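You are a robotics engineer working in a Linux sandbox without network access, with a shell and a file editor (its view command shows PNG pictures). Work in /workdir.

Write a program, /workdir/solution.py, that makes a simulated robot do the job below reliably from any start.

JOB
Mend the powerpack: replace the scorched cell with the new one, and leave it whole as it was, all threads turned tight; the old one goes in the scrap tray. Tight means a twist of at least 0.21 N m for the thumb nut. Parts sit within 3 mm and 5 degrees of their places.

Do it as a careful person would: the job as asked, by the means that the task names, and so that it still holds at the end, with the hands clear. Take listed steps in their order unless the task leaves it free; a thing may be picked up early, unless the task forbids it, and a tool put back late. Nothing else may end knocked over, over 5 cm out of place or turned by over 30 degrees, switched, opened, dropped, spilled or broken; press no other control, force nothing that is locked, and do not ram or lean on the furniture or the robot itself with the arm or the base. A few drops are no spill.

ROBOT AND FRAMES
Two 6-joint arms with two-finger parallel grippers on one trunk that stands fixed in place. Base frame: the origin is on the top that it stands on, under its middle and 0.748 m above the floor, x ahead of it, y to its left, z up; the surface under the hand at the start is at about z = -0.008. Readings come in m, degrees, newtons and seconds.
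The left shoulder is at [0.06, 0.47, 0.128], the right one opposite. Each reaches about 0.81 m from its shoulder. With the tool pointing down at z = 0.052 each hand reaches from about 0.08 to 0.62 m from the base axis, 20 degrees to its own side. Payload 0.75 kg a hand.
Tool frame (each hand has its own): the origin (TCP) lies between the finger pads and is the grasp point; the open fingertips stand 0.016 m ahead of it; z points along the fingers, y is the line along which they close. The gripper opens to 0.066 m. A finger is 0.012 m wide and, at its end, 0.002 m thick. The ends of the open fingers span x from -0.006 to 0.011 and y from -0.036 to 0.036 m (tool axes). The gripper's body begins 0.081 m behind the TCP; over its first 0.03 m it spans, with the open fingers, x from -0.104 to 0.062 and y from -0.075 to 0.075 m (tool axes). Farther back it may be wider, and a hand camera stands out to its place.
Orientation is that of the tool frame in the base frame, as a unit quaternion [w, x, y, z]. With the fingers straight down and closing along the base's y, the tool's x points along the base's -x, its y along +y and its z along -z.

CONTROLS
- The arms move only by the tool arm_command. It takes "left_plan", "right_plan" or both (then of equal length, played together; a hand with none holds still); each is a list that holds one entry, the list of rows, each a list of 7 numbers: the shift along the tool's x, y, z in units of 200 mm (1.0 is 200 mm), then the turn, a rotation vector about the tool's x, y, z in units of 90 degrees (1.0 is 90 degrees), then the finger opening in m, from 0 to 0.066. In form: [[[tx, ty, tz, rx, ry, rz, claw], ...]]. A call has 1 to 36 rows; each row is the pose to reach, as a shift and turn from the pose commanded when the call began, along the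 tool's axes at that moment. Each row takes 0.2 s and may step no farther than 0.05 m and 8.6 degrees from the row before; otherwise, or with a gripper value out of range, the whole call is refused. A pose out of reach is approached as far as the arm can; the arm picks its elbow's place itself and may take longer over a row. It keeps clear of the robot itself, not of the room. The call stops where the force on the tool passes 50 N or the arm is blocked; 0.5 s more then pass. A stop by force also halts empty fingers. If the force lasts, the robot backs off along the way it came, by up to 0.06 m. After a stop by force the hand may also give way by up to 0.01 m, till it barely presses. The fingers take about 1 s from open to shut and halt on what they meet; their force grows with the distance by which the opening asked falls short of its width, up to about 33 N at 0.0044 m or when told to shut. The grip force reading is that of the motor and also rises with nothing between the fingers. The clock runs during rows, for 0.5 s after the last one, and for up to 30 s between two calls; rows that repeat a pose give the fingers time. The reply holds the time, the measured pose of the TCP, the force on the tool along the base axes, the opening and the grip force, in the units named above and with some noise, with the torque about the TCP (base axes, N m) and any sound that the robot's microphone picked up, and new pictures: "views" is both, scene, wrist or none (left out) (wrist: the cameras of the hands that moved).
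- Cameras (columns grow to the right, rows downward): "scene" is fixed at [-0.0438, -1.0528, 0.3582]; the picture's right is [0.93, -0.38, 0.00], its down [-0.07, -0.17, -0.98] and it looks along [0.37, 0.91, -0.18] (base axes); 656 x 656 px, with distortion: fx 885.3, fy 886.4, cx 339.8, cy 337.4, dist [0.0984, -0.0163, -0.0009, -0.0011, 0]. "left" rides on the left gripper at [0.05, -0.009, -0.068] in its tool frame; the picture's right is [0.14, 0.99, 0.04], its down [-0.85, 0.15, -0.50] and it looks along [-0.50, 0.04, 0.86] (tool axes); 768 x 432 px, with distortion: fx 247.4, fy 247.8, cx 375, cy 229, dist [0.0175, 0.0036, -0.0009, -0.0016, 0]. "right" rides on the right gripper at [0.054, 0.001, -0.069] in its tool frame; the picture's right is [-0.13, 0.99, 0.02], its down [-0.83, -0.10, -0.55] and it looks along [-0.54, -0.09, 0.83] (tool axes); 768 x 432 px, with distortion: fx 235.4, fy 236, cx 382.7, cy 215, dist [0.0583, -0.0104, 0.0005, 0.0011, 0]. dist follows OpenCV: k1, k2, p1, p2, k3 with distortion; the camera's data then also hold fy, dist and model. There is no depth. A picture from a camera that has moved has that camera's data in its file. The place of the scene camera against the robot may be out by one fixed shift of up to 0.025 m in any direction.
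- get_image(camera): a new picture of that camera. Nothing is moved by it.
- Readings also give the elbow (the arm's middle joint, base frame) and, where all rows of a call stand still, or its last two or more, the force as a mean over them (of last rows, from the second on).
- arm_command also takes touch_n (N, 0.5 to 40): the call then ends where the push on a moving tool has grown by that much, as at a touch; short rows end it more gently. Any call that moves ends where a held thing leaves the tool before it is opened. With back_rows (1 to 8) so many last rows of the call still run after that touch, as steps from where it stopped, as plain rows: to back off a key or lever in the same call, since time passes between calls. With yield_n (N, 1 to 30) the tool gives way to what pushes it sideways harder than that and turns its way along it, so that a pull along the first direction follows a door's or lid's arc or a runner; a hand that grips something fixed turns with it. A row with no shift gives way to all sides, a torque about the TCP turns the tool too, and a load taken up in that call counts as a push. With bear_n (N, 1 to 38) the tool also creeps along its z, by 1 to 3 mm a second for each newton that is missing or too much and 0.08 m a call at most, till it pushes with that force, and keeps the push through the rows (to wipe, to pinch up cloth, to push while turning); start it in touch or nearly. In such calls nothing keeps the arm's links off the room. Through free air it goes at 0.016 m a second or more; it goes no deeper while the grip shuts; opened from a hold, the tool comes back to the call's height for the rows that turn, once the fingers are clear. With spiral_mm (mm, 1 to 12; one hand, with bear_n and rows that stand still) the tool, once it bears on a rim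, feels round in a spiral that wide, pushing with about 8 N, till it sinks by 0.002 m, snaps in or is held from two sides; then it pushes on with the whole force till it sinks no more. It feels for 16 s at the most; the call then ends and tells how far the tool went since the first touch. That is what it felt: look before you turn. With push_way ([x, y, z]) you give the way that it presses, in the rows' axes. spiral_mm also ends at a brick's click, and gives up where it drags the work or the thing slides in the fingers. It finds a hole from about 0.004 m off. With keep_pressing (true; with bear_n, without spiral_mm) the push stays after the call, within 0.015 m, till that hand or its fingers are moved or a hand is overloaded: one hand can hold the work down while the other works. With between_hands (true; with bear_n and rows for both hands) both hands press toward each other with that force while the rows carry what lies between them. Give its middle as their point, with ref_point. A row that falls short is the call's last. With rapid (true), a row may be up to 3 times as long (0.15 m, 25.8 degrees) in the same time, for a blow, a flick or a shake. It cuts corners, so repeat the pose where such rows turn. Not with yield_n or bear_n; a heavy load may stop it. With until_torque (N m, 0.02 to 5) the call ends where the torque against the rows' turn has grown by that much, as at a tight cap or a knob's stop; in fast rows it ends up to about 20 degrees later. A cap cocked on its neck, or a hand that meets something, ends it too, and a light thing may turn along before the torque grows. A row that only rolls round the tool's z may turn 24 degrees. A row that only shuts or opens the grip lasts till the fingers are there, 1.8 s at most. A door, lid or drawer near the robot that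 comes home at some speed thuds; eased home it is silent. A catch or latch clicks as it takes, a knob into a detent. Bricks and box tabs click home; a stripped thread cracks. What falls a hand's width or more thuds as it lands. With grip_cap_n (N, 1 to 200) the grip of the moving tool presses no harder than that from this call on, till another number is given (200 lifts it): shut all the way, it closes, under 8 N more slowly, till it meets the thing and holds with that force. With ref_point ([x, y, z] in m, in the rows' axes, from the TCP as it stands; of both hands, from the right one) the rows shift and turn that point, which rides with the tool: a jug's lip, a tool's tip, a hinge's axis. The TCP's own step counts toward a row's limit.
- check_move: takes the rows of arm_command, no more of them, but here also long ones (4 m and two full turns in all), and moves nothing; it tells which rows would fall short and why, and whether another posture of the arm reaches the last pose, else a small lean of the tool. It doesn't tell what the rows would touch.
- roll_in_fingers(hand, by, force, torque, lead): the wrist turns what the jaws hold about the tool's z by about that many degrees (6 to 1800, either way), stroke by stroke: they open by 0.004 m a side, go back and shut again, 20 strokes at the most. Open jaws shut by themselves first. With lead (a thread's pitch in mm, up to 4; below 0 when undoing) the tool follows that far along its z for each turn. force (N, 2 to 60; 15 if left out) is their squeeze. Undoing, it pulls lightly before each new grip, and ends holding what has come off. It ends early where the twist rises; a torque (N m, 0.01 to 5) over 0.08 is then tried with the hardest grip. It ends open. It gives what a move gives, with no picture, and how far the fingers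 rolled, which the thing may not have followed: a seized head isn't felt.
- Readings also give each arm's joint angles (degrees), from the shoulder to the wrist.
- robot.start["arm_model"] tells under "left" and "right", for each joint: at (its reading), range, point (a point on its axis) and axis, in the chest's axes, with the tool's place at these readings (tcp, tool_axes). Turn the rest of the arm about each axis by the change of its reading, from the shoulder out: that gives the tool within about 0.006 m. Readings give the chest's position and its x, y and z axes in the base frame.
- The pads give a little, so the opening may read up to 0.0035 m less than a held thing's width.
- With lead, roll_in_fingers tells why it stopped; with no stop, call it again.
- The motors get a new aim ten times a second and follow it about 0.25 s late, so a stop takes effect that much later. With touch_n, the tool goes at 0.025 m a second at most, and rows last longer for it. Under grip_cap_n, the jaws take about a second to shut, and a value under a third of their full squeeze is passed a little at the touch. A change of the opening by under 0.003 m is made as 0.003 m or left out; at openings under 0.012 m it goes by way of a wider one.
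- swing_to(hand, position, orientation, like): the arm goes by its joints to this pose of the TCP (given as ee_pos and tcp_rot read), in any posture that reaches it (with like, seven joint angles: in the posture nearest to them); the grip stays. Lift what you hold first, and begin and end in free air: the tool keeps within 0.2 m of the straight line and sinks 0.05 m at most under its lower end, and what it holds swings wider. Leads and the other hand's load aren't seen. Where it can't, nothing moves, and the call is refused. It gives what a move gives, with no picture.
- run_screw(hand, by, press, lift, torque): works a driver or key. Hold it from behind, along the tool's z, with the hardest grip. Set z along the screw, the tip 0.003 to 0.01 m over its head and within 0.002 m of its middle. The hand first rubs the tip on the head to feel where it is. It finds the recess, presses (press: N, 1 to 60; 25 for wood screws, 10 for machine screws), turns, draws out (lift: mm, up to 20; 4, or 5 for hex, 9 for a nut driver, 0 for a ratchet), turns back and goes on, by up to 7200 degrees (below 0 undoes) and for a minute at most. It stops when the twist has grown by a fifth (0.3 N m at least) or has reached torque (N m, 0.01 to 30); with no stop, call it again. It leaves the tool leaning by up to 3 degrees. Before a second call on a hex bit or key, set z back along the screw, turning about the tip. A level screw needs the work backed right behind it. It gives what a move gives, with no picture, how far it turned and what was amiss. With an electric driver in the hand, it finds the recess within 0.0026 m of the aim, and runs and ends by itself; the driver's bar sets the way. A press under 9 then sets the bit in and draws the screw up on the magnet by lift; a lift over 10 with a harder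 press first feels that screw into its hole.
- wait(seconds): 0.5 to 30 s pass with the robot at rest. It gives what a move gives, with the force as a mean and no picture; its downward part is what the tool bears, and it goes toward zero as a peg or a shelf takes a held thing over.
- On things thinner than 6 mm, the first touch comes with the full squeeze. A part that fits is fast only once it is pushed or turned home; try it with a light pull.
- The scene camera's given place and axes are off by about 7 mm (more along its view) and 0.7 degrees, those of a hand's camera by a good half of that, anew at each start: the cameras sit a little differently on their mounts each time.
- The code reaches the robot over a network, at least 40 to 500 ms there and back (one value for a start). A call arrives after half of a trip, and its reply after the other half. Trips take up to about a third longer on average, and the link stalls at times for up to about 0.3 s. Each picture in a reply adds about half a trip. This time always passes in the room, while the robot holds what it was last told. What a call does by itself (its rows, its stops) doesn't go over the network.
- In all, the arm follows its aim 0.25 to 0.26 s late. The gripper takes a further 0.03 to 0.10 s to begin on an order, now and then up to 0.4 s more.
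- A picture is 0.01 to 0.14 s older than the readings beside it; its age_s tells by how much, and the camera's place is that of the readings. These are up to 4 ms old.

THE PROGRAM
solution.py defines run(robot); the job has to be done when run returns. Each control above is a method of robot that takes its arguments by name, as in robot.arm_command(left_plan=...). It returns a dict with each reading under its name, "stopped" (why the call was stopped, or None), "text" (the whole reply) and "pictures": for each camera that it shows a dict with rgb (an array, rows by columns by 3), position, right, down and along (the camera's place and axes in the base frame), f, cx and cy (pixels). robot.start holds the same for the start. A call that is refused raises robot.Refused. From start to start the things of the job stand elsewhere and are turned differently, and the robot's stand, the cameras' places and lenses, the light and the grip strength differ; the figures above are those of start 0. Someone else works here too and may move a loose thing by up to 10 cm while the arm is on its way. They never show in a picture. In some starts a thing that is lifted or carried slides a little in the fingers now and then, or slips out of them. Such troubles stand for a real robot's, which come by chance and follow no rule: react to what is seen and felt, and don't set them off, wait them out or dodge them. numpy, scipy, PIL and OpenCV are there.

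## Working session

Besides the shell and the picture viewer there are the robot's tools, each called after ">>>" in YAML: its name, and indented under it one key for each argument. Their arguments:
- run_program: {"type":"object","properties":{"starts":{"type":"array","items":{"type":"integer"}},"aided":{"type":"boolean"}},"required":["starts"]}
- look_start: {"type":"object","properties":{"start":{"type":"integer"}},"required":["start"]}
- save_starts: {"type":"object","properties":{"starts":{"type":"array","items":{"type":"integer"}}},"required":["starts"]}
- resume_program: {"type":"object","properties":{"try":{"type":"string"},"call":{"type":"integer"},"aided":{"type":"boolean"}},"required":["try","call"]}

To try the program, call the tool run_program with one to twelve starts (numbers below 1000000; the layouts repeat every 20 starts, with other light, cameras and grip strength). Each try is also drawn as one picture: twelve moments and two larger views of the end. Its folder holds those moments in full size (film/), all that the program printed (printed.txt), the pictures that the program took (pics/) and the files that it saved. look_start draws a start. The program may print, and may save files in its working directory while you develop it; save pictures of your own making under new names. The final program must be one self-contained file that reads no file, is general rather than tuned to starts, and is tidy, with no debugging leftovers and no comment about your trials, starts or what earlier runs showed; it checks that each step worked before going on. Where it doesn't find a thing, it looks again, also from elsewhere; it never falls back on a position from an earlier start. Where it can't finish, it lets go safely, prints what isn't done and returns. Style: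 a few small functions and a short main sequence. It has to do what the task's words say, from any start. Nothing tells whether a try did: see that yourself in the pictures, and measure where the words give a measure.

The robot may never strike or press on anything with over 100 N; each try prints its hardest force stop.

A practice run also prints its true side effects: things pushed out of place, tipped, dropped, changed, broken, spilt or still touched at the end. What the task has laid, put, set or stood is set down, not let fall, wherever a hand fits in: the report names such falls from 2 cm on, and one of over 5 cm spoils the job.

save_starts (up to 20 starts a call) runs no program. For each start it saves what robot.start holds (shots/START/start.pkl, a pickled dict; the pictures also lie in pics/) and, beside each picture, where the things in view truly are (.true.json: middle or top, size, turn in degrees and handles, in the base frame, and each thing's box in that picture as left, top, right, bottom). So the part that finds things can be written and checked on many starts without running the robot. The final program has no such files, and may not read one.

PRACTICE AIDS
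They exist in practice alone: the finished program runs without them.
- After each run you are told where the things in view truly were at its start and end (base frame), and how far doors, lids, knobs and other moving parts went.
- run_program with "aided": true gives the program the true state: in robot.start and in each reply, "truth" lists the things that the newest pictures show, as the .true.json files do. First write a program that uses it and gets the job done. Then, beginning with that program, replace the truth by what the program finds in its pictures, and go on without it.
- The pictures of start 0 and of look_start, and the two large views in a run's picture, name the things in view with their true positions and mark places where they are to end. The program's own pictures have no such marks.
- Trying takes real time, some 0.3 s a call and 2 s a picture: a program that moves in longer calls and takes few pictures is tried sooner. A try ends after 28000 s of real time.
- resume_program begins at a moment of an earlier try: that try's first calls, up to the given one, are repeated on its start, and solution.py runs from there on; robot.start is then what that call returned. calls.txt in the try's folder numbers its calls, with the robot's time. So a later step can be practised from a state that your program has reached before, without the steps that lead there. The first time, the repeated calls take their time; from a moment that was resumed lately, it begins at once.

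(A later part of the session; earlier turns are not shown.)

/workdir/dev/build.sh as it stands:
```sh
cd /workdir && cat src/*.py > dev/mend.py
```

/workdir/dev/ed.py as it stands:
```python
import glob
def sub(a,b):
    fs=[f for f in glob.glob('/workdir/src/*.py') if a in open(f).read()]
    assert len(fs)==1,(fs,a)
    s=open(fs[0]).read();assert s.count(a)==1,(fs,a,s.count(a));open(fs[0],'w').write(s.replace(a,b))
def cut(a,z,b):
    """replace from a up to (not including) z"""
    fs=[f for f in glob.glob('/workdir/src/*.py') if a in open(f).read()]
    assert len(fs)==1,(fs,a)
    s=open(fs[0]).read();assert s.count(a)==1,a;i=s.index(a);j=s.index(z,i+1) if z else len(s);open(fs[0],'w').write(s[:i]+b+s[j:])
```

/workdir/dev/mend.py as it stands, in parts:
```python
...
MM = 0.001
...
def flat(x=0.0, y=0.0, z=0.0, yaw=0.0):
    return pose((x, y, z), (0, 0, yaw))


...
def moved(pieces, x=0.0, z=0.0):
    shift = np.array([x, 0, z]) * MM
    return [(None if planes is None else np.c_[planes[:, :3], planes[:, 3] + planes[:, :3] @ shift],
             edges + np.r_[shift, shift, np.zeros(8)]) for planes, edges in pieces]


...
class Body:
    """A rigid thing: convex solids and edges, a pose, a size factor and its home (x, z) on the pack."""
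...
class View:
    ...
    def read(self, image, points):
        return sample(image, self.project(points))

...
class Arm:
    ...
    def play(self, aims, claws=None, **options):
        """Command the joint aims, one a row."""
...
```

```bash
cd /workdir; cat src/45_calib.py src/50_bench.py src/55_survey.py
```

```text
# ---------------------------------------------------------------- calibration

DOUBTS = np.r_[np.array([2, 1, 1.5, 3, 3, 3]) * DEG, np.array([3, 3, 3, 1.2, 0.5, 0.5]) * MM, [0.3 * DEG] * 3,
               0.1, 0.1, 0.01, 0.5, 0.05]


def place_camera(arm, views):
    """Place the camera on the hand by the outline of the fingers in its pictures."""
    views, outline, outcomes = [View(view.picture, arm.mount) for view in views], fingers(views[0].gap)[1], []
    for shift in MM * lattice(range(-6, 7, 4), range(-6, 7, 4), range(-14, 15, 7)):
        tips = Body("fingers", pose(arm.mount[:3, :3] @ shift), pieces=outline)
        outcomes.append((fit(views, tips, (), np.repeat([4 * MM, 0.11 * DEG], 3)), tips.T))
    arm.mount = inv(max(outcomes, key=lambda outcome: outcome[0])[1]) @ arm.mount


def table_colour(views):
    """The colour of the table top, which is bluish."""
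    ground = lattice(np.arange(0.2, 0.44, 0.01), np.arange(-0.55, 0.55, 0.01), [0])
    colours = np.vstack([view.read(view.rgb, ground)[view.shows(ground)] for view in views])
    blueness = (colours[:, 2] + 5) / (colours[:, 0] + 5)
    return np.median(colours[blueness > np.quantile(blueness, 0.25)], axis=0)


def adjust(arm, pack, sightings, measure):
    """Choose the arm's errors so that its sightings agree; with measure, the pack's place and size too."""
    first, middle = level(pack.T, 0), flat(z=0.1)
    doubts = DOUBTS[:20 if measure else 15]

    def misses(x):
        arm.errors, found = x[:15], [x / doubts]
        if measure:
            pack.T, pack.size = first @ flat(*x[15:19]), 1 + x[19]
        for q, seen in sightings:
            seen = flat(*seen[:3, 3] * (pack.size - 1)) @ seen @ middle
            noise = np.repeat([0.5 * MM, 0.25 * DEG], 3) * max(norm(seen[:3, 3]) / 0.25, 1) ** 2
            found.append(twist(inv(pack.T @ middle) @ arm.camera(q) @ seen) / noise)
        return np.concatenate(found)

    left = misses(least_squares(misses, 0 * doubts, x_scale=doubts, loss="soft_l1", f_scale=2).x)
    return norm(left[len(doubts):].reshape(-1, 6), axis=1)


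def calibrate(arm, pack, views, measure, afresh=False):
    """Calibrate the arm on those views that show the pack, leaving out the ones that disagree."""
    found = []
    for view in map(arm.place, views):
        ghost = copy(pack)
        if afresh:
            score = find([view], ghost, (), 0.35, UNCALIBRATED)
        else:
            score = match([view], ghost, around(pack.T), (), UNCALIBRATED)
        found += [(score, view, ghost.T)] * bool(score)
    if afresh and measure and found:
        pack.T = max(found, key=lambda outcome: outcome[0])[2]
    sightings = []
    for _, view, T in found:
        seen = inv(view.T) @ T @ flat(yaw=np.pi * (T[:3, 0] @ pack.T[:3, 0] < 0))
        sightings.append((view.q, flat(*seen[:3, 3] * (1 / pack.size - 1)) @ seen))
    while len(sightings) >= 2:
        misses = adjust(arm, pack, sightings, measure)
        if misses.max() < 6:
            return
        del sightings[misses.argmax()]
    raise Trouble(f"the {arm.side} camera does not see the pack")


# ---------------------------------------------------------------- the bench

ROOM = 0.022
DETOURS = lattice((0, 0.06, 0.12), (0, 1.2, -1.2, 2.4, -2.4), (0, 0.03, 0.06, 0.1, 0.15, -0.05),
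                  (0, 0.03, 0.06, 0.1), (0, 0.4, -0.4))
HAND = MM * np.vstack([lattice(*map(np.linspace, *box)) for box in (  # corners and counts of points
    ((-25, -75, -110), (25, 75, -77), (4, 10, 2)), ((-35, -35, -220), (35, 35, -140), (2, 2, 3)),
    ((-104, -22, -145), (-45, 22, -95), (4, 3, 2)), ((40, -15, -80), (62, 15, -56), (2, 2, 2)),
    ((-20, -60, -55), (26, 60, -36), (3, 7, 2)), ((-12, -38, -15), (16, 38, -15), (2, 5, 1)),
    ((-3, -24, 0), (11, 24, 15), (2, 3, 2)))])
SPREADING = np.sign(HAND) * (0, 1, 0) * (HAND[:, 2:] > -0.056)  # how they move as the fingers open past 44 mm


def roomiest(options, room, enough=ROOM):
    """The first of the options that has room enough, or else the one with the most."""
    best, choice = 2 * MM, None
    for option in options:
        gap = room(option)
        if gap >= enough:
            return option
        if gap > best:
            best, choice = gap, option
    if choice is None:
        raise Trouble("there is no room for the hand")
    return choice


def least(gaps):
    """The least of the gaps, not looking past the first that is shut."""
    smallest = np.inf
    for gap in gaps:
        smallest = min(smallest, gap)
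        if gap < 2 * MM:
            break
    return smallest


def most(gaps):
    """The greatest of the gaps, not looking past the first that is wide enough."""
    greatest = 0
    for gap in gaps:
        greatest = max(greatest, gap)
        if gap >= ROOM:
            break
    return greatest


def hold_on(part, lean=0.0, place=0, turn=0.0, roll=0.0):
    """The hand's pose in the frame of the part that it holds; rolled to the side, it holds it edgewise."""
    height, out = (part.pinch.edge, part.edges[:, 1].max() - 8 * MM) if roll else (part.pinch.height, 0)
    pinch = pose(np.array([part.pinch.places[place], 0, height]) * part.size * MM, (roll, 0, 0))
    return pinch @ down((0, 0, out), turn, lean) @ flat((-1 if part.kind == "nut" else -3) * MM, 0, -8 * MM)


def all_holds(part):
    """The holds on a part as it lies, those first that bring it nearest to standing."""
    if part.pinch.symmetry > 1:
        leans = np.radians([25, 0, -25, 45, -45, 65, -65, 90, -90, 115, -115, 135, -135])
        return [flat(z=place * MM) @ hold_on(part, lean) for lean in leans for place in part.pinch.places]
    leans, rolls = np.radians([0, 25, -25, 45, -45, 180]), np.radians([0, 90, -90] if part.pinch.edge else [0])
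    ways = product(range(len(part.pinch.places)), leans, (0, np.pi), rolls)
    holds = [hold_on(part, lean, place, *rest) for place, lean, *rest in ways]
    return [hold for hold in holds if abs((part.T @ hold)[2, 1]) < 0.72 and abs(part.extent(hold).mean()) < 2 * MM]


def underside(T):
    """The height of the lowest point of a hand, the fingers' ends aside."""
    return carry(T, HAND[HAND[:, 2] < -0.04])[:, 2].min()


def attitude(part, hold):
    """How a part is laid down from that hold: on its foot, or as near to that as the hand can lean."""
    x, y, z = -hold[:3, 2]
    if part.pinch.symmetry > 1:
        tilts = [pose(turn=(0, -np.sign(x) * np.pi / 2 * (z < 0.5), 0)) @ pose(-part.filling().mean(0))]
    else:
        roll, limits = np.arctan2(y, z), np.radians([62, 57, 45, 30] if part.kind == "handle" else [45, 30])
        tilts = [pose(turn=(roll - np.clip(roll, -limit, limit), 0, 0)) for limit in limits]
    return max((flat(z=-part.foot(T)) @ T for T in tilts), key=lambda T: min(underside(T @ hold), 5 * MM))


class Bench:
    """The arms, the known things on the table, and a map of all else that stands there."""

    def __init__(self, robot):
        self.arms = self.left, self.right = Arm(robot, "left", 0), Arm(robot, "right", 25 * DEG)
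        self.pack, self.tray, self.new, self.old = Pack(), Body("tray"), Body("cell"), None
        self.things, self.fixtures, self.snags, self.clutter, self.origin = [], [], [], None, None

    @property
    def table(self):
        return self.pack.T[2, 3] if self.origin is None else self.origin[2, 3]

    def others(self, *bodies):
        return [thing for thing in self.things if thing not in bodies]

    def nearest(self, place, favourite=None):
        return min(self.arms, key=lambda arm: abs(norm(place - arm.shoulder) - 0.35) - 0.15 * (arm is favourite))

    def stands(self, thing):
        return tilt_of(thing.T) < DEG and thing.T[2, 3] < self.table + 6 * MM

    def attach(self, part):
        self.things.remove(part)
        self.pack.stack(self.pack.parts + [part])

    def detach(self, part, astray=False):
        self.things.append(part)
        self.pack.stack([other for other in self.pack.parts if other is not part])
        part.free, part.astray = 0.0, astray

    def carve(self, views, known=False):
        """Map the clutter: space is free where that is known, or where two views show bare table through it."""
        feet = [flat(*(arm.shoulder + arm.errors[6:9])[:2]) for arm in self.arms]
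        self.fixtures = [Body("mast", pose(self.right.errors[6:9] / 2))] + [Body("arm's foot", T) for T in feet]
        ground = lattice(*AXES[:2], [self.table])
        heights = np.full((len(views), len(ground)), 1.0)
        for (view, height), z in product(zip(views, heights), AXES[2][28::-2]):
            free = view.read(view.bare, ground + (0, 0, z)) > 0.9
            free[free] = view.shows(ground[free] + (0, 0, z), self.things[1:] + self.fixtures[:1])
            height[free] = z
        heights = np.sort(heights, axis=0)[1]
        for thing in self.things + self.fixtures:
            box = thing.filling((2, 2, 2), 0.025)
            heights[((thing.local(ground) > box[0]) & (thing.local(ground) < box[-1])).all(1)] = 0
        heights = heights.reshape(len(AXES[0]), -1)
        heights = np.minimum(heights, np.maximum(grey_opening(heights, 3), 0.08))  # thin spikes are mere blind spots
        heights = np.pad(heights[1:-1, 1:-1], 1, constant_values=1)
        self.clutter = distance_transform_edt(known | (AXES[2] >= heights[..., None]), VOXEL) - VOXEL / 2

    def room(self, points, *skip):
        """How near each point comes to anything that stands on the table."""
        voxels = voxel(points - (0, 0, self.table))
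        return np.min([map_coordinates(self.clutter, voxels.T, order=1, mode="nearest").T]
                      + [thing.distance(points) for thing in self.others(*skip) + self.fixtures], axis=0)

    def open_ground(self):
        """The map of the places on the table that loose parts can get to."""
        places = lattice(*AXES[:2], [0]).reshape(len(AXES[0]), -1, 3)
        off_robot = np.min([fixture.distance(places) for fixture in self.fixtures], axis=0) > 0
        return np.uint8(off_robot & (distance_transform_edt(self.clutter[..., 3] < 0, VOXEL) < 0.03))

    def floor_room(self, thing, T):
        footprint = carry(T, thing.filling((12, 3, 2), 0) * thing.size)
        return self.room(np.r_[footprint, footprint * (1, 1, 0) + (0, 0, self.table + 0.028)], thing).min()

    def hand_room(self, arm, T, *skip, spread=0.0):
        """The room round the hand at T; it counts as less near the ends of the arm's reach."""
        wrist = arm.wrist(T)
        spare = ROOM + min(1.3 * (REACH - norm(wrist)), 2 * (norm(wrist[:2]) - NEAR)) + MM
        if spare <= 0 or underside(T) < self.table + 3 * MM or arm.joints(T, 8 * DEG) is None:
            return 0
        if any(norm(carry(T, HAND) - carry(snag, HAND), axis=1).max() < 0.015 for snag in self.snags):
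            spare = min(spare, 2.1 * MM)
        return min(spare, self.room(carry(T, HAND + spread * SPREADING), *skip).min())

    def access(self, arm, hold, part, T, *skip):
        """The hand's room to hold the part at T, and T turned for it, facing away from the shoulder if it can."""
        count, best = part.pinch.symmetry, (0, T)
        opening = min(np.ptp(part.edges[:, :3] @ hold[:3, 1]) * part.size + part.pinch.clearance * MM, OPEN)
        hands = [T @ flat(yaw=2 * np.pi * k / count) @ hold for k in range(count)]
        outward = unit(T[:2, 3] - arm.shoulder[:2])
        for hand in sorted(hands, key=lambda hand: hand[:2, 0] @ outward + 3 * abs(hand[2, 1])):
            if best[0] < ROOM and (count == 1 or abs(hand[2, 1]) < 0.4):
                gap = self.hand_room(arm, hand, part, *skip, spread=opening / 2 - 20 * MM)
                best = (gap, hand @ inv(hold)) if gap > best[0] else best
        return best

    def spot(self, part, users, tilt=np.eye(4)):
        """A free place for the part, well away from the pack, that suits each pair of arm and hold."""
        yaws = [0] if part.pinch.symmetry > 1 and tilt_of(tilt) < DEG else np.radians(range(-180, 180, 30))
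        limit = 0.495 if part.pinch.symmetry > 1 else 0.535  # over a round part, the hand needs room to turn
        places = lattice(np.arange(0.04, 0.6, 0.02), np.arange(-0.44, limit, 0.01), [self.table], yaws)
        for arm, hold in users:
            radii, leeway = norm(places[:, :2] - arm.shoulder[:2], axis=1), 0.2 * norm((tilt @ hold)[:2, 2])
            places = places[(radii > 0.24 - leeway) & (radii < 0.47 + 0.05 * len(users) + leeway)]
        places = places[np.argsort(0.12 * np.abs(places[:, 3]) - places[:, 1] + 0.5 * np.abs(places[:, 0] - 0.42))]

        def gaps(T):
            yield self.floor_room(part, T) / (2.5 if tilt_of(tilt) > DEG else 1)
            yield from (self.access(*user, part, T)[0] for user in users)

        T = roomiest((flat(*place) @ tilt for place in places), lambda T: least(gaps(T)))
        return self.access(*users[0], part, T)[1]

    def travel(self, arm, goal):
        self.park(*(other for other in self.arms if other is not arm))
        self.swing(arm, goal)

    def swing(self, arm, goal):
        """Rise, swing across by the lowest way that is clear, and come down to the goal."""
        start, points = arm.hand, HAND
        if arm.load:
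            points = np.r_[HAND, carry(arm.grip, arm.load.filling((10, 3, 3), 0) * arm.load.size - (0, 0, 0.012))]

        def across(first, last, radius):
            ends = (start, first, REACH), (start, first, radius), (goal, last, radius), (goal, last, REACH)
            return [arm.aloft(*end) for end in ends]

        def ease(way):
            path = across(*way)
            if any(q is None for q in path):
                return 0
            path = [q for a, b in zip(path, path[1:]) for q in np.linspace(a, b, int(norm(a - b) / 0.07) + 1)]
            swept = np.array([carry(arm.true(q), points) for q in path])
            gaps = np.minimum(self.room(swept, arm.load), swept[..., 2] - self.table + 0.01).min(1)
            return 1 / (1 + (np.maximum(1 - gaps / ROOM, 0) ** 2).sum())

        ends = np.array([start[2, 3], goal[2, 3]])
        slopes = [(*np.maximum(ends + 0.025, z), REACH) for z in np.arange(ends.min(), ends.max(), 0.03) if arm.load]
        heights = np.arange(ends.max(), max(ends.max() + MM, 0.35), 0.03)
        way = roomiest(slopes + [(z, z, radius) for radius in (REACH, 0.36, 0.28) for z in heights], ease, 0.99)
        up, back = ([arm.aloft(T, z) for z in np.arange(T[2, 3], top, 0.03)[1:]] for T, top in zip((start, goal), way))
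        arm.follow([q for q in up + across(*way) + back[::-1] + [arm.solve(goal)] if q is not None])

    def park(self, *arms):
        for arm in arms:
            rest = down(arm.out(0, 0.25, 0.3))
            if norm(gap_between(arm.hand, rest)[:3]) > 0.04:
                self.swing(arm, rest)

    def view(self, arm, point, yaw, height=0.11, lean=0.0):
        """Look at the point from above, facing along yaw, from as near as there is room."""
        def detour(back, veer, draw, rise, turn):
            T = down(point, yaw + veer + turn, lean) @ flat(height / 4 + back, 0, -height)
            return arm.within(T, T[2, 3] + rise, norm(arm.wrist(T)[:2]) - draw)

        def room(option):
            sight = unit(carry(inv(option @ arm.mount), point)) @ (0, -0.2, 0.98)
            return min(self.hand_room(arm, option), ROOM + 0.05 * (sight - 0.9))

        self.travel(arm, roomiest(map(detour, *DETOURS.T), room))
        if arm.claw < OPEN and not arm.load:
            arm.set_claw(OPEN)
        return arm.look()


# ---------------------------------------------------------------- finding things

SWEEP = np.array([(0.32, turn, 90, -12) for turn in (-5, 15, 35, 55, 75)]
                 + [(0.25, 90, 90, 0), (0.32, 75, 30, 15), (0.32, 75, -25, 20), (0.32, 50, 20, 20), (0.32, 30, 0, 0)])
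CLOSE_UPS = np.radians([(0, 0), (60, 10), (110, -10), (150, 0), (30, -15), (0, 20), (-40, 15), (-80, -5), (-140, 0)])


def sweep(arm):
    """Pictures from high above the table; each time from slightly different places."""
    views = []
    for radius, turn, facing, lean in SWEEP * (CHANCE.uniform(0.97, 1.08), DEG, DEG, DEG):
        arm.follow([arm.solve(down(arm.out(turn, radius, 0.32), arm.inward * (turn + facing), lean))])
        views.append(arm.look())
    arm.follow([arm.solve(down(arm.out(0, 0.25, 0.3)))])
    place_camera(arm, views[::2])
    arm.table_colour = table_colour(views)
    return views


def discover(bench, body, views):
    """Put the body where most of the views agree that it stands."""
    found = []
    for view in views:
        body.T = flat(0.3, -0.05, bench.table)
        found.append((find([view], body, bench.things, 0.4), body.T))
    votes = [sum(score for score, other in found if apart(T, other) < 0.02) + own for own, T in found]
    if max(votes) < 1:
        raise Trouble(f"the {body.kind} is not to be seen")
    body.T = level(found[np.argmax(votes)][1], bench.table)
    bench.things.append(body)


def survey(bench):
    """Calibrate both arms on the pack, find the tray and the new cell, and map the rest."""
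    left, right, pack = bench.left, bench.right, bench.pack
    for arm in bench.arms:
        arm.anchor()
        arm.follow([arm.solve(T) for T in (arm.within(arm.hand, 0.32, 0.3), down(arm.out(0, 0.25, 0.3)))])
    rights, lefts = sweep(right), sweep(left)
    pack.T, bench.things = flat(0.3, 0.05), [pack]

    def calibrate_both(*rounds):
        for (arm, views), afresh in product([(left, lefts), (right, rights)], rounds):
            calibrate(arm, pack, views, arm is left, afresh)
        return [*map(left.place, lefts), *map(right.place, rights)]

    bench.carve(calibrate_both(True, False))
    top = pack.world((0, 0, 0.1))
    lefts += [bench.view(left, top, left.bearing(top) + turn, 0.13, lean) for turn, lean in CLOSE_UPS]
    views = calibrate_both(False)
    pack.T = pack.T @ flat(yaw=np.pi * (np.cos(yaw_of(pack.T) - left.bearing(top)) < 0))
    for part in pack.parts + [bench.new]:
        part.size, part.floor = pack.size, bench.table
    for body in (bench.tray, bench.new):
        discover(bench, body, views)
    bench.carve(views)
    for part in pack.parts + [bench.new]:
        part.ground = bench.open_ground()
    bench.origin = pack.T


def seek(bench, body):
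    """Look for a thing from three sides, at its last place and round about; a part may have tumbled."""
    hints = [bench.pack.seat(body) @ flat(z=z) for z in (0, 7 * MM)] if body.home else []
    others, near, shift = bench.others(body), True, 0
    for sure in np.linspace(0.45, 0.33, 8):
        last, point = body.T, np.r_[body.middle[:2] + shift, bench.table + 0.02]
        arm, (height, radius) = bench.nearest(point), (0.13, 0.15) if near else (0.22, 0.35)
        views = [bench.view(arm, point, arm.bearing(point) + turn, height) for turn in (-1.7, 0, 1.7)]
        for other in others:  # it may have knocked its neighbours aside
            if near and bench.stands(other) and other is not bench.pack and other.distance(point) < 0.07:
                find(views, other, bench.others(body, other), 0.03)
                other.T = level(other.T, bench.table)
        score = (find_tumbled if body.kind not in ("pack", "tray") else find)(views, body, others, radius, hints=hints)
        centred = near and norm((body.middle - point)[:2]) < 0.06
        if centred and score > sure:
            bench.carve(views, bench.clutter > 0)
            return lay_to_rest(bench, body)
        near = score > 0.33 and not centred
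        body.T, shift = (body.T, 0) if near else (last, CHANCE.uniform(-0.12, 0.12, 2))
    raise Trouble(f"the {body.kind} is not to be seen")


def lay_to_rest(bench, body):
    """Tidy the pose of a thing that has been found: level or on its side, on the table or in its seat."""
    body.astray = False
    if tilt_of(body.T) < 5 * DEG:
        body.T = upright(body)
    elif body.pinch.symmetry > 1 and tilt_of(body.T) < 165 * DEG:
        body.T = body.T @ flat(yaw=np.arctan2(body.T[2, 1], body.T[2, 0]))
    gap = body.foot(body.T) - bench.table
    body.T = flat(z=-gap * (gap < 4 * MM)) @ body.T
    if body.home and bench.pack.seats(body):
        bench.attach(body)
        raise Trouble(f"the {body.kind} lies in its seat")


def locate(bench, arm, body):
    """Look at a thing from close by; if it is not at its place, seek it."""
    for _ in range(4):
        sought, others = body.astray, bench.others(body)
        if sought:
            seek(bench, body)
        if not bench.stands(body):
            return
        body.T = last = level(body.T, bench.table)
        top = body.world(body.filling().max(0) * (0, 0, 0.8))
        if body is bench.tray:
            views = [bench.view(arm, top, arm.bearing(top))]
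        else:
            views = [bench.view(arm, top, yaw_of(bench.access(arm, hold_on(body, arm.lean), body, last)[1]))]
        seen = match(views, body, around(last), others, STANDING) if sought else find(views, body, others)
        body.T = upright(body)
        body.astray = not seen or apart(body.T, last) > 0.018
        if not body.astray:
            return
    raise Trouble(f"the {body.kind} is not to be seen")


def upright(body):
    """The body's pose without the tilt that a fit leaves, its top kept in place."""
    top = flat(z=body.filling().max(0)[2] * body.size)
    return level(body.T @ top) @ inv(top)


def find_scorched(bench):
    """The one cell of the pack whose sleeve is not green."""
    pack, arm = bench.pack, bench.left
    locate(bench, arm, pack)
    middle = pack.world((0, 0, 0.06))
    for side in ENDS:
        view = bench.view(arm, middle, yaw_of(pack.T) + side * np.pi / 2)
        shares = [view.colour_share(Body("cell", pack.seat(cell), pack.size)) for cell in pack.cells]
        least, next_least = sorted(shares)[:2]
        if least < 0.5 * next_least:
            return pack.cells[np.argmin(shares)]
    raise Trouble("no scorched cell is to be seen")
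```

```bash
cd /workdir; cat src/60_skills.py src/70_job.py
```

```text
# ---------------------------------------------------------------- handling

IN_SEAT = np.array([2 * MM, 2 * MM, 1.5 * MM, 0.5 * DEG, 0.5 * DEG, 10 * DEG])
STROKE = 315 * DEG
BEARING, TIGHT = 0.18, 0.29  # twists as the wrist reads them, with about 0.05 N m of its own friction
HOLD_DOWN = 22.0


def aim_in_seat(bench, view, part):
    """Correct the pose of a part on the pack by the view."""
    last, pack, nut = part.T, copy(bench.pack), part.kind == "nut"
    pack.stack([other for other in pack.parts if other is not part])
    shifts = lattice([0], [0], (0, 3 * MM, 6 * MM), (0, 0.4))[:6 if nut else 1]
    guesses = [guess for shift in shifts for guess in around(last @ flat(*shift), 1.5 * MM)]
    if not match([view], part, guesses, [pack], IN_SEAT) and nut:
        bench.detach(part, astray=True)
        raise Trouble("the nut is not to be seen on its stud")
    part.T = level(upright(part), last[2, 3] + 2 * MM if nut else None)


def aim_on_table(bench, view, part):
    """Correct the pose of a loose part by the view."""
    last, others = part.T, bench.others(part)
    if bench.stands(part):
        seen = find([view], part, others)
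        part.T = upright(part)
    else:
        seen = match([view], part, around(last, 2 * MM), others, np.repeat([MM, 0.5 * DEG], 3), True)
    part.astray = not seen
    if part.astray or apart(part.T, last) > 0.012:
        raise Trouble(f"the {part.kind} has moved")


def grasp(bench, arm, part, hold):
    """Come down on the part, after a last look, and shut the fingers on it."""
    last, pinch = part.T, part.pinch
    arm.span = np.ptp(part.extent(hold))
    drift = abs(twist(inv(last @ hold) @ arm.true(arm.hover(last @ hold, 0.015)))[1])  # the hand comes down in an arc
    arm.claw = arm.span + pinch.clearance * MM + 2 * drift
    bench.travel(arm, arm.true(arm.hover(last @ hold, 0.048)))
    (aim_in_seat if part in bench.pack.parts else aim_on_table)(bench, arm.look(), part)
    if pinch.symmetry > 1:
        spin = yaw_of(inv(part.T) @ last)
        part.T = part.T @ flat(yaw=spin - wrap(spin, np.pi / 4) * (part.kind == "nut"))
    goal = part.T @ hold
    arm.follow([arm.hover(goal, 0.04)])
    arm.settle(goal)
    part.astray = True
    arm.dip(goal)
    if arm.hand[2, 3] > goal[2, 3] + 7 * MM:
        bench.snags.append(goal)
        raise Trouble(f"the fingers do not get round the {part.kind}")
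    arm.set_claw(0)
    if not arm.holds():
        raise Trouble(f"the fingers missed the {part.kind}")
    part.astray = False


def check_load(arm, *others):
    """Make sure that the load is in the fingers, and see how it sits there; they centre and square it."""
    part = arm.load
    if not arm.holds():
        raise Trouble(f"the {part.kind} has slipped out")
    if abs(arm.grip[1, 1]) < 0.5:
        return None
    square = pose(turn=np.cross(arm.grip[:3, 1], (0, np.sign(arm.grip[1, 1]), 0))) @ arm.grip
    arm.grip = flat(y=-square[1, 3]) @ square
    view, lengthwise = arm.look(), 2 * MM if part.pinch.symmetry > 1 else 0.15 * MM
    slides = np.arange(0, part.filling(margin=7 * MM)[:, 2].max() - part.pinch.height * MM, 3 * MM)
    height = part.pinch.edge or part.pinch.height  # it swivels about the middle of the pinch
    pivot, ghost = flat(z=height * MM * part.size), Body(part.kind, size=part.size, pieces=moved(part.pieces, z=-height))
    ghost.T = part.T @ pivot
    match([view], ghost, [flat(z=-slide) @ ghost.T for slide in slides], others,
          np.array([lengthwise, 0.3 * MM, 2 * MM, 0.5 * DEG, 1.5 * DEG, 0.3 * DEG]))
    part.T = ghost.T @ inv(pivot)
    arm.grip = inv(arm.hand) @ part.T
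    return view


def lift(bench, arm):
    """Raise the load slowly, and clear of the studs if it is over the pack."""
    part, pack = arm.load, bench.pack
    part.T = arm.hand @ arm.grip
    over = pack.distance(part.world(part.filling()) * (1, 1, 0)).min() < 0.012
    rise = bench.table + (STUD_TOP * pack.size + 20 if over else 40) * MM - part.foot(part.T)
    if rise > 0 and over and arm.joints(flat(z=rise) @ arm.hand) is not None:
        arm.slide(flat(z=rise) @ arm.hand)
    elif rise > 0:
        arm.follow([arm.hover(arm.hand, rise)], 0.008)
    check_load(arm)


def set_down(arm, T, tolerance):
    """Lower the load till it rests, and let go if that is at T's height."""
    goal = T @ inv(arm.grip)
    for depth in np.arange(0, tolerance, 4 * MM):
        arm.dip(flat(z=-depth) @ goal, press=PRESS)
        if arm.rests():
            break
    if not arm.rests() or abs(arm.hand[2, 3] - goal[2, 3]) > tolerance:
        raise Trouble(f"the {arm.load.kind} does not come to rest where it should")
    arm.load.T = flat(*(arm.hand - goal)[:2, 3]) @ T
    let_go(arm)


def let_go(arm):
    part, arm.load = arm.load, None
    arm.set_claw(max(arm.gap, arm.span) + (part.pinch.clearance if part else 10) * MM)


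def lay(bench, arm, T):
    bench.travel(arm, arm.true(arm.hover(T @ inv(arm.grip), 0.04)))
    check_load(arm)
    arm.follow([arm.hover(T @ inv(arm.grip), 0.03)])
    arm.load.astray = tilt_of(T) > DEG
    set_down(arm, T, 0.012)
    if abs(arm.hand[2, 1]) > 0.45:  # a finger lies under the part
        arm.set_claw(arm.claw + 0.012)
        arm.slide(flat(*(-0.05 * unit(arm.hand[:2, 2]))) @ arm.hand)


def lay_aside(bench, arm, *users):
    """Lay the load on a free place, as near to standing as its hold allows."""
    part, hold = arm.load, inv(arm.grip)
    tilt = attitude(part, hold)
    users = [(user, inv(tilt) @ next_hold) for user, next_hold in users]
    if part.pinch.symmetry > 1 and tilt_of(tilt) > DEG:
        users = [(arm, hold_on(part, 45 * DEG))]
    lay(bench, arm, bench.spot(part, [(arm, hold), *users], tilt))


def at_seat(bench, part, way):
    """The part's pose in its seat, turned as the hand faces there: for a nut, ready to turn it that way."""
    T = bench.pack.seat(part)
    bearing = bench.left.bearing(T[:3, 3])
    roll = -way * 143 * DEG if part.kind == "nut" else wrap(yaw_of(T) + np.pi * (part.home[0] < 0) - bearing)
    return flat(*T[:3, 3], bearing + np.clip(roll, -167 * DEG, 167 * DEG))


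def pick_up(bench, arm, hold, part):
    """Pick the part up from the table; a plate that has just moved along itself still comes between the fingers."""
    part.T = bench.access(arm, hold, part, part.T)[1]
    grasp(bench, arm, part, hold)
    if part in bench.pack.layers and bench.stands(part) and np.allclose(hold, hold_on(part)):
        views, shifted = [arm.look()], [part.T @ flat(x) for x in np.arange(-0.1, 0.1, 6 * MM)]
        here, elsewhere = (match(views, copy(part), guesses, (), IN_SEAT) for guesses in ([part.T], shifted))
        part.astray = elsewhere > here + 0.05
        if part.astray:
            raise Trouble(f"the {part.kind} has moved")
    arm.load, arm.grip = part, inv(arm.hand) @ part.T
    lift(bench, arm)


def drag(bench, part, users):
    """Slide a flat part under the fingertips to where a pair of arm and hold has room for it; False if it can't."""
    column = part.middle + lattice([0], [0], np.arange(0.06, -0.02, -MM))
    top = column[part.distance(column).argmin()]
    hands = [down(top, yaw, lean) @ flat(-5 * MM, 0, -15.5 * MM)
             for lean, yaw in np.radians(lattice((0, 25, -25, 45), range(0, 360, 30)))]
    touches = [touch for touch in product(bench.arms, hands) if bench.hand_room(*touch, part) > 2 * MM]
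    ways = [length * flat(yaw=yaw_of(part.T) + turn)[:2, 0]
            for length, turn in lattice((0.03, 0.06, 0.1, 0.15), np.radians(range(0, 360, 20)))]

    def touch_room(way, arm, T):
        return least(bench.hand_room(arm, flat(*way * share) @ T, part) for share in (1, 0.5, 0))

    def gaps(way):
        yield from (bench.floor_room(part, flat(*way * share) @ part.T) / share for share in (1, 0.75, 0.5, 0.25))
        yield most(touch_room(way, *touch) for touch in touches)
        yield most(bench.access(*user, part, flat(*way) @ part.T)[0] for user in users)

    if "cell" in part.kind or top[2] > bench.table + 0.045 or most(least(gaps(way)) for way in ways) < 3 * MM:
        return False
    way = roomiest(ways, lambda way: least(gaps(way)))
    arm, T = roomiest(touches, lambda touch: touch_room(way, *touch))
    arm.claw = 0
    bench.travel(arm, arm.true(arm.hover(T, 0.04)))
    arm.settle(T)
    arm.dip(T, press=PRESS)
    part.T = flat(*way) @ part.T
    arm.follow([arm.solve(flat(*way * share, -5 * MM) @ arm.hand) for share in np.linspace(0, 1, 6)], 0.006)
    part.astray = not bench.stands(part)
    return True


def fetch(bench, arm, part):
    """Take the part; if it has tumbled or is out of the arm's reach, it is first set out by any hand and hold."""
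    if part in bench.pack.parts:
        return take_out(bench, part)

    def room(user):
        return bench.access(*user, part, part.T)[0]

    plain = arm, hold_on(part, arm.lean)
    for enough in np.array([11, 5, 2.5, 2.5, 2.5]) * MM:
        locate(bench, bench.nearest(part.middle, arm), part)
        if bench.stands(part) and room(plain) > min(enough, ROOM / 3):
            return pick_up(bench, *plain, part)
        users = [(other, hold) for hold in all_holds(part) for other in bench.arms]
        if most(map(room, users)) > min(enough, 5 * MM) or not drag(bench, part, users):
            helper, hold = roomiest(users, room, enough)
            pick_up(bench, helper, hold, part)
            lay_aside(bench, helper, plain)
    raise Trouble(f"the {arm.side} hand cannot get at the {part.kind}")


def grasp_in_seat(bench, part, way):
    locate(bench, bench.left, bench.pack)
    part.T = at_seat(bench, part, way)
    grasp(bench, bench.left, part, hold_on(part))


def take_out(bench, part):
    """Take the part off the pack."""
    arm, pack = bench.left, bench.pack
    grasp_in_seat(bench, part, 1)
    if part in pack.nuts:
        unscrew(arm, part, pack.seat(part))
    bench.detach(part)
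    arm.load, arm.grip = part, inv(arm.hand) @ part.T
    lift(bench, arm)


def stroke(arm, nut, turn, height, force=0.0):
    """Turn the nut that far, or as far as the wrist goes, and return the twist.

    The shoulder bears toward the height. The force presses the pack on the table, lest it turn along.
    """
    if np.sign(turn) * arm.aim[5] > STROKE / 2 - 8 * DEG:
        regrip(arm, np.sign(turn))
    if not arm.holds():
        raise Trouble("the nut has left the fingers")
    start = arm.steady(np.clip((arm.hand[2, 3] - height) / (1.5 * MM), -0.7, 1.6) * (not force))
    turn = np.clip(start[5] + turn, -STROKE / 2, STROKE / 2) - start[5]
    aims = np.linspace(start, start + turn * ROLL, int(abs(turn) / (23 * DEG)) + 2)
    press = -force * arm.forward(arm.q)[1][2] / STIFFNESS
    nut.free += turn
    arm.play([start + press / 2] * bool(force) + [*(aims + press), aims[-1] + press])
    twist = abs(arm.reply[arm.side + "_wrist_torque"][2])
    if force:
        arm.play([aims[-1] + press / 2, aims[-1]])
    return twist


def regrip(arm, way):
    """Open, roll back by whole flats of the nut, and shut again."""
    back = list(np.linspace(arm.steady(), arm.steady() - way * STROKE * ROLL, 15))
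    arm.play(back[:1] * 2 + back + back[-1:] * 2, [0, 0] + [arm.gap + 0.01] * 16 + [0])


def unscrew(arm, nut, seat):
    """Turn the gripped nut off its thread, the hand rising with it."""
    top = (seat @ hold_on(nut))[2, 3] + 7.5 * MM * nut.size
    if not any(stroke(arm, nut, 22 * DEG, top, HOLD_DOWN) < BEARING for _ in range(4)):
        raise Trouble("the nut does not come loose")
    for height in np.minimum(arm.hand[2, 3] + 0.9 * MM * np.arange(1, 11), top):
        stroke(arm, nut, STROKE, height)
    nut.T = flat(*arm.hand[:2, 3], seat[2, 3] + 7.5 * MM * nut.size, yaw_of(arm.hand) + np.pi)


def tighten(arm, nut):
    """Screw the gripped nut down: by whole strokes while it is sure to run free, then feeling the twist."""
    height, twists = arm.hand[2, 3], [0]
    while twists[-1] < 1.5 * TIGHT and (min(twists[-2:]) < BEARING or np.mean(twists[-2:]) < TIGHT):
        if nut.free < -9 * STROKE or min(twists[-6:]) > BEARING:
            raise Trouble("the nut does not come tight")
        if twists[-1] < BEARING:
            twists.append(stroke(arm, nut, -max(nut.free, 18 * DEG), height))
        else:
            twists.append(stroke(arm, nut, -(12 if twists[-1] < TIGHT else 6) * DEG, height, HOLD_DOWN))
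    let_go(arm)


def peck(arm, pack, entry, bores):
    """Set the load lightly on its guides, and tell which of its bores sink onto them."""
    goal, point = entry @ inv(arm.grip), carry(arm.grip, bores.mean(0))
    arm.follow([arm.hover(goal, 0.012)])
    arm.settle(goal, point)
    arm.dip(goal, point, PRESS * (0.8 if len(bores) > 1 else 1))
    check_load(arm, pack)
    return (carry(entry, bores) - carry(arm.load.T, bores))[:, 2] > 2.8 * MM


def enter(arm, pack, entry, bores):
    """Feel for the guides; each try that fails tells something of where they stand."""
    errors = CHANCE.normal(size=(600, 4)) * (1.6 * MM, 1.6 * MM, 0, 0.7 * DEG * (len(bores) > 1))
    entries = [entry] + [entry @ flat(*error) for error in errors]
    places = np.array([carry(T, bores) for T in entries])
    fits = 0.03 + 0.85 * np.exp(-(norm(places[:, None] - places, axis=-1) / (1.3 * MM)) ** 4)
    odds, best = np.ones(len(entries)), 0
    for _ in range(12):
        sunk = peck(arm, pack, entries[best], bores)
        if sunk.all():
            return
        odds *= np.where(sunk, fits[best], 1 - fits[best]).prod(1)
        best = np.argmax(fits.prod(2) @ odds)
    raise Trouble(f"the {arm.load.kind} does not slip into place")


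def aim_at_seat(bench, part):
    """Hold the load over its seat and return the seat's pose as it is seen from there."""
    arm, pack = bench.left, bench.pack
    over = flat(z=((STUD_TOP - part.home[1]) * pack.size + (45 if part in pack.nuts else 28)) * MM)
    bench.travel(arm, over @ at_seat(bench, part, -1) @ inv(arm.grip))
    view = check_load(arm)
    if part not in pack.layers:
        slack = IN_SEAT * (0.25, 0.25, 1, 0.3, 0.3, 0.03)
        if match([view], pack, around(pack.T, 1.5 * MM), [part], slack, strict=False) < 0.4:
            raise Trouble("the pack has moved")
        pack.T = upright(pack)
    if part in pack.nuts:  # the parts round its stud lie a little off, as their holes have play
        pack.T = level(pack.T, bench.table)
        stud = Body("stud", pack.seat(part), pack.size)
        match([view], stud, around(stud.T, MM), [part], IN_SEAT * (1, 1, 0.01, 0.1, 0.1, 0.01))
        pack.T = flat(*(stud.T - pack.seat(part))[:2, 3]) @ pack.T
    return at_seat(bench, part, -1)


def mount(bench, part):
    """Fetch the part and slip it into its seat; a nut is started on its thread."""
    arm, pack = bench.left, bench.pack
    locate(bench, arm, pack)
    fetch(bench, arm, part)
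    seat = aim_at_seat(bench, part)
    depth, guide = 96 * (part.kind == "hood"), 27.5 if part.kind == "cell" else STUD_TOP
    bores = np.array([(x, 0, depth) for x in (STUDS if part in pack.layers else [0])]) * MM * pack.size
    entry = flat(z=(guide - depth - part.home[1]) * MM * pack.size) @ seat
    if part.kind in ("hood", "cell"):
        arm.settle(level(seat, arm.load.T[2, 3] - 5 * MM) @ inv(arm.grip), arm.grip[:3, 3])
        arm.slide(flat(z=0.02) @ entry @ inv(arm.grip))
    enter(arm, pack, entry, bores)
    if part not in pack.nuts:
        arm.slide(flat(z=8 * MM) @ seat @ inv(arm.grip))
        set_down(arm, seat, 4.5 * MM)
    bench.attach(part)
    if part in pack.nuts:
        arm.load, part.free = None, 4.5 * STROKE
        stroke(arm, part, -STROKE, seat[2, 3])
        let_go(arm)


def free_hand(bench, arm):
    """After a mishap, lay aside what the hand still holds, or note where its load went astray."""
    if arm.load and arm.holds():
        lift(bench, arm)
        return lay_aside(bench, arm)
    if arm.load:
        arm.load.T, arm.load.astray = level(arm.hand @ arm.grip, bench.table), True
    if arm.claw == 0:
        let_go(arm)

# ---------------------------------------------------------------- the job

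def work_place(bench):
    """The nearest place for the pack where the left hand has room to work on all of it."""
    arm, pack, ghost = bench.left, bench.pack, copy(bench)
    ghost.pack = copy(pack)
    reaches = [(pack.layers[3], 0, 0.17), (pack.layers[0], 0, 0), *product(pack.cells[::5], [0], (0.15, 0)),
               *product(pack.nuts, [0], [0.06]), *product(pack.nuts, np.linspace(-1, 1, 7), [0])]

    def room(T):
        ghost.pack.T = T
        hands = (flat(z=z) @ at_seat(ghost, part, way) @ hold_on(part) for part, way, z in reaches)
        gap = least(bench.hand_room(arm, hand, pack) for hand in hands)
        return gap and min(gap, *(bench.floor_room(pack, between(pack.T, T, k / 4)) * (2 - k / 4) for k in range(1, 5)))

    shifts = lattice(0.02 * np.arange(-6, 7), 0.02 * np.arange(-4, 10), [0], 15 * DEG * np.arange(-4, 5))
    shifts = shifts[np.argsort(norm(shifts * (1, 1, 1, 0.08), axis=1))]
    return roomiest((flat(x, y) @ pack.T @ flat(yaw=turn) for x, y, _, turn in shifts), room)


def slide_pack(bench, T):
    """Slide the pack along the table, held by its sides; it is too heavy to be lifted."""
    arm, pack = bench.left, bench.pack
    for _ in range(4):
        locate(bench, arm, pack)
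        if stride(pack.T, T) < 0.012:
            return
        grasp(bench, arm, pack, hold_on(pack))
        grip = inv(arm.hand) @ pack.T
        arm.haul(level(T, pack.T[2, 3]) @ inv(grip))
        pack.T = level(arm.hand @ grip, bench.table)
        let_go(arm)
    raise Trouble("the pack does not slide to its place")


def bring_pack_into_reach(bench):
    slide_pack(bench, work_place(bench))


def put_pack_back(bench):
    slide_pack(bench, bench.origin)


def take_off(bench, part, *helpers):
    place = bench.spot(part, [(arm, hold_on(part, arm.lean)) for arm in (bench.left, *helpers)])
    fetch(bench, bench.left, part)
    lay(bench, bench.left, place)


def is_scrapped(bench, arm):
    for thing in (bench.tray, bench.old):
        locate(bench, bench.nearest(thing.middle, arm), thing)
    return (np.abs(bench.tray.local(bench.old.middle)[:2]) < (0.06, 0.042)).all()


def scrap_old_cell(bench):
    def in_tray(arm):
        floor, hold = level(bench.tray.T, bench.table + 3 * MM), hold_on(old, arm.lean)
        places = (bench.access(arm, hold, old, floor @ flat(x), bench.tray) for x in (0, 0.025, -0.025))
        return max(places, key=lambda place: min(place[0], ROOM))

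    old = bench.old = bench.old or find_scorched(bench)
    old.kind = "old cell"
    arm = max(bench.arms, key=lambda arm: min(in_tray(arm)[0], ROOM))
    if old in bench.things and is_scrapped(bench, arm):
        return
    if arm is bench.right and old in bench.pack.parts:
        take_off(bench, old, arm)
    fetch(bench, arm, old)
    locate(bench, arm, bench.tray)
    lay(bench, arm, in_tray(arm)[1])
    if not is_scrapped(bench, arm):
        raise Trouble("the old cell is not in the tray")


def fit_new_cell(bench):
    bench.new.home = bench.old.home
    put_on(bench, bench.new)


def put_on(bench, part):
    if part not in bench.pack.parts:
        mount(bench, part)
    if part in bench.pack.nuts:
        grasp_in_seat(bench, part, -1)
        tighten(bench.left, part)


def clear_hands(bench):
    bench.park(*bench.arms)


def attempt(bench, step, *parts):
    """Do a step, beginning it anew after a mishap; True once it has worked."""
    for _ in range(8):
        try:
            for arm in bench.arms:
                free_hand(bench, arm)
            step(bench, *parts)
            return True
        except (Trouble, ValueError, bench.left.robot.Refused) as trouble:
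            print(f"{title(step, *parts)}: {trouble}")
    return False


def title(step, *parts):
    return " ".join(step.__name__.split("_") + [part.kind for part in parts])


def run(robot):
    bench = Bench(robot)
    nuts, layers = bench.pack.nuts, bench.pack.layers
    steps = [(survey,), (bring_pack_into_reach,),
             *[(take_off, part) for part in nuts + layers[::-1]],
             (scrap_old_cell,), (fit_new_cell,),
             *[(put_on, part) for part in layers + nuts[::-1]],
             (put_pack_back,)]
    while steps and attempt(bench, *steps[0]):
        del steps[0]
    attempt(bench, clear_hands)
    if steps:
        print("Not done:", ", ".join(title(*step) for step in steps))
```

```bash
cd /workdir; awk 'length>120 {print FILENAME":"FNR": "length}' src/*.py; python -m pyflakes dev/mend.py 2>&1 | head; ls dev
```

```text
src/60_skills.py:71: 121
python3.13: No module named pyflakes
__pycache__
a1.py
a2.py
a3.py
a4.py
a5.py
a6.py
a7.py
a8.py
aims.py
arm0.py
big.py
build.sh
c.py
calls.py
chaos.py
common.py
dmap.py
dry.py
dry.sh
drymap.py
ed.py
exp15.py
exp18.py
exp20.py
exp38.py
exp52.py
exp56.py
exp57.py
exp60.py
fit2.py
g1.py
go.sh
l.py
lg.sh
log.sh
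mend.py
mkstates.py
ortho.py
ov.py
peek.py
rec.py
resurvey.py
rm.py
seeks.sh
seeks2.sh
shapefit.py
sheet.py
show.py
show_seek.py
states
sum.py
sv.py
t1.py
t10.py
t11.py
t12.py
t13.py
t2.py
t3.py
t4.py
t5.py
t6.py
t7.py
t8.py
t9.py
t_cam.py
t_cam2.py
t_ends.py
t_find.py
t_fp.py
t_held.py
t_held2.py
t_len.py
t_pk.py
t_pk2.py
t_room.py
t_seek.py
t_spot.py
t_spot2.py
t_stud.py
t_tray.py
t_tumble.py
tpos.py
tracing.py
vis0.py
```

```bash
cd /workdir; cp -r src src_bak_063; cd dev; python - <<'E'
from ed import *
sub('''    pivot, ghost = flat(z=height * MM * part.size), Body(part.kind, size=part.size, pieces=moved(part.pieces, z=-height))
    ghost.T = part.T @ pivot
''','''    pivot = flat(z=height * MM * part.size)
    ghost = Body(part.kind, part.T @ pivot, part.size, moved(part.pieces, z=-height))
''')
sub('''    twist = abs(arm.reply[arm.side + "_wrist_torque"][2])
    if force:
        arm.play([aims[-1] + press / 2, aims[-1]])
    return twist
''','''    torque = abs(arm.reply[arm.side + "_wrist_torque"][2])
    if force:
        arm.play([aims[-1] + press / 2, aims[-1]])
    return torque
''')
sub('''        least, next_least = sorted(shares)[:2]
        if least < 0.5 * next_least:
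''','''        if min(shares) < 0.5 * sorted(shares)[1]:
''')
E
cd ..; sh dev/build.sh; python - <<'E'
import ast,re,collections
s=open('/workdir/dev/mend.py').read()
t=ast.parse(s)
words=collections.Counter(re.findall(r'[A-Za-z_]\w*',s))
for n in ast.walk(t):
    if isinstance(n,(ast.FunctionDef,ast.ClassDef)) and words[n.name]<2: print('unused',n.name)
for n in t.body:
    if isinstance(n,ast.Assign):
        for x in ast.walk(n):
            if isinstance(x,ast.Name) and isinstance(x.ctx,ast.Store) and words[x.id]<2: print('unused',x.id)
    if isinstance(n,(ast.Import,ast.ImportFrom)):
        for a in n.names:
            if words[a.asname or a.name]<2: print('unused import',a.name)
top={n.name for n in t.body if isinstance(n,(ast.FunctionDef,ast.ClassDef))}
L=[]
for n in ast.walk(t):
    if isinstance(n,ast.FunctionDef):
        st={x.id for x in ast.walk(n) if isinstance(x,ast.Name) and isinstance(x.ctx,ast.Store)}|{a.arg for a in n.args.args}
        ld={x.id for x in ast.walk(n) if isinstance(x,ast.Name) and isinstance(x.ctx,ast.Load)}
        if st-ld-{'_','self'}: print(n.name,'unused local',st-ld-{'_','self'})
        if st&top: print(n.name,'shadows',st&top)
        L.append((n.end_lineno-n.lineno+1,n.name))
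print(len(L),sorted(L)[::-1][:25])
print([m.start() for m in re.finditer(r'\n\n\n\n',s)], [s[m.start():m.start()+120] for m in re.finditer(r'[^\n]\n\n(# ----|def |class )',s)])
E
```

```text
settle shadows {'attempt'}
186 [(30, 'search'), (30, 'drag'), (27, 'survey'), (25, 'swing'), (23, 'grasp'), (22, 'calibrate'), (21, 'mount'), (20, 'seek'), (20, 'locate'), (19, 'stroke'), (19, 'fetch'), (19, 'check_load'), (18, 'settle'), (18, 'scrap_old_cell'), (18, 'edges_near'), (18, 'carve'), (17, 'aim_at_seat'), (17, 'adjust'), (17, '__init__'), (16, 'work_place'), (16, 'spot'), (16, 'find'), (15, 'outline'), (15, 'follow'), (14, 'view')]
[40557] ['y\n\ndef pose(place=(0, 0, 0), turn=(0, 0, 0)):\n    T = np.eye(4)\n    T[:3, :3] = cv2.Rodrigues(np.array(turn, float))[0]\n', 's\n\ndef ring(radius, x=0.0, y=0.0, corners=24):\n    a = (np.arange(corners) + 0.5) * 2 * np.pi / corners\n    return np.c_', ')\n\n# ---------------------------------------------------------------- the job\n\ndef work_place(bench):\n    """The nearest', 'b\n\ndef work_place(bench):\n    """The nearest place for the pack where the left hand has room to work on all of it."""\n  ']
```

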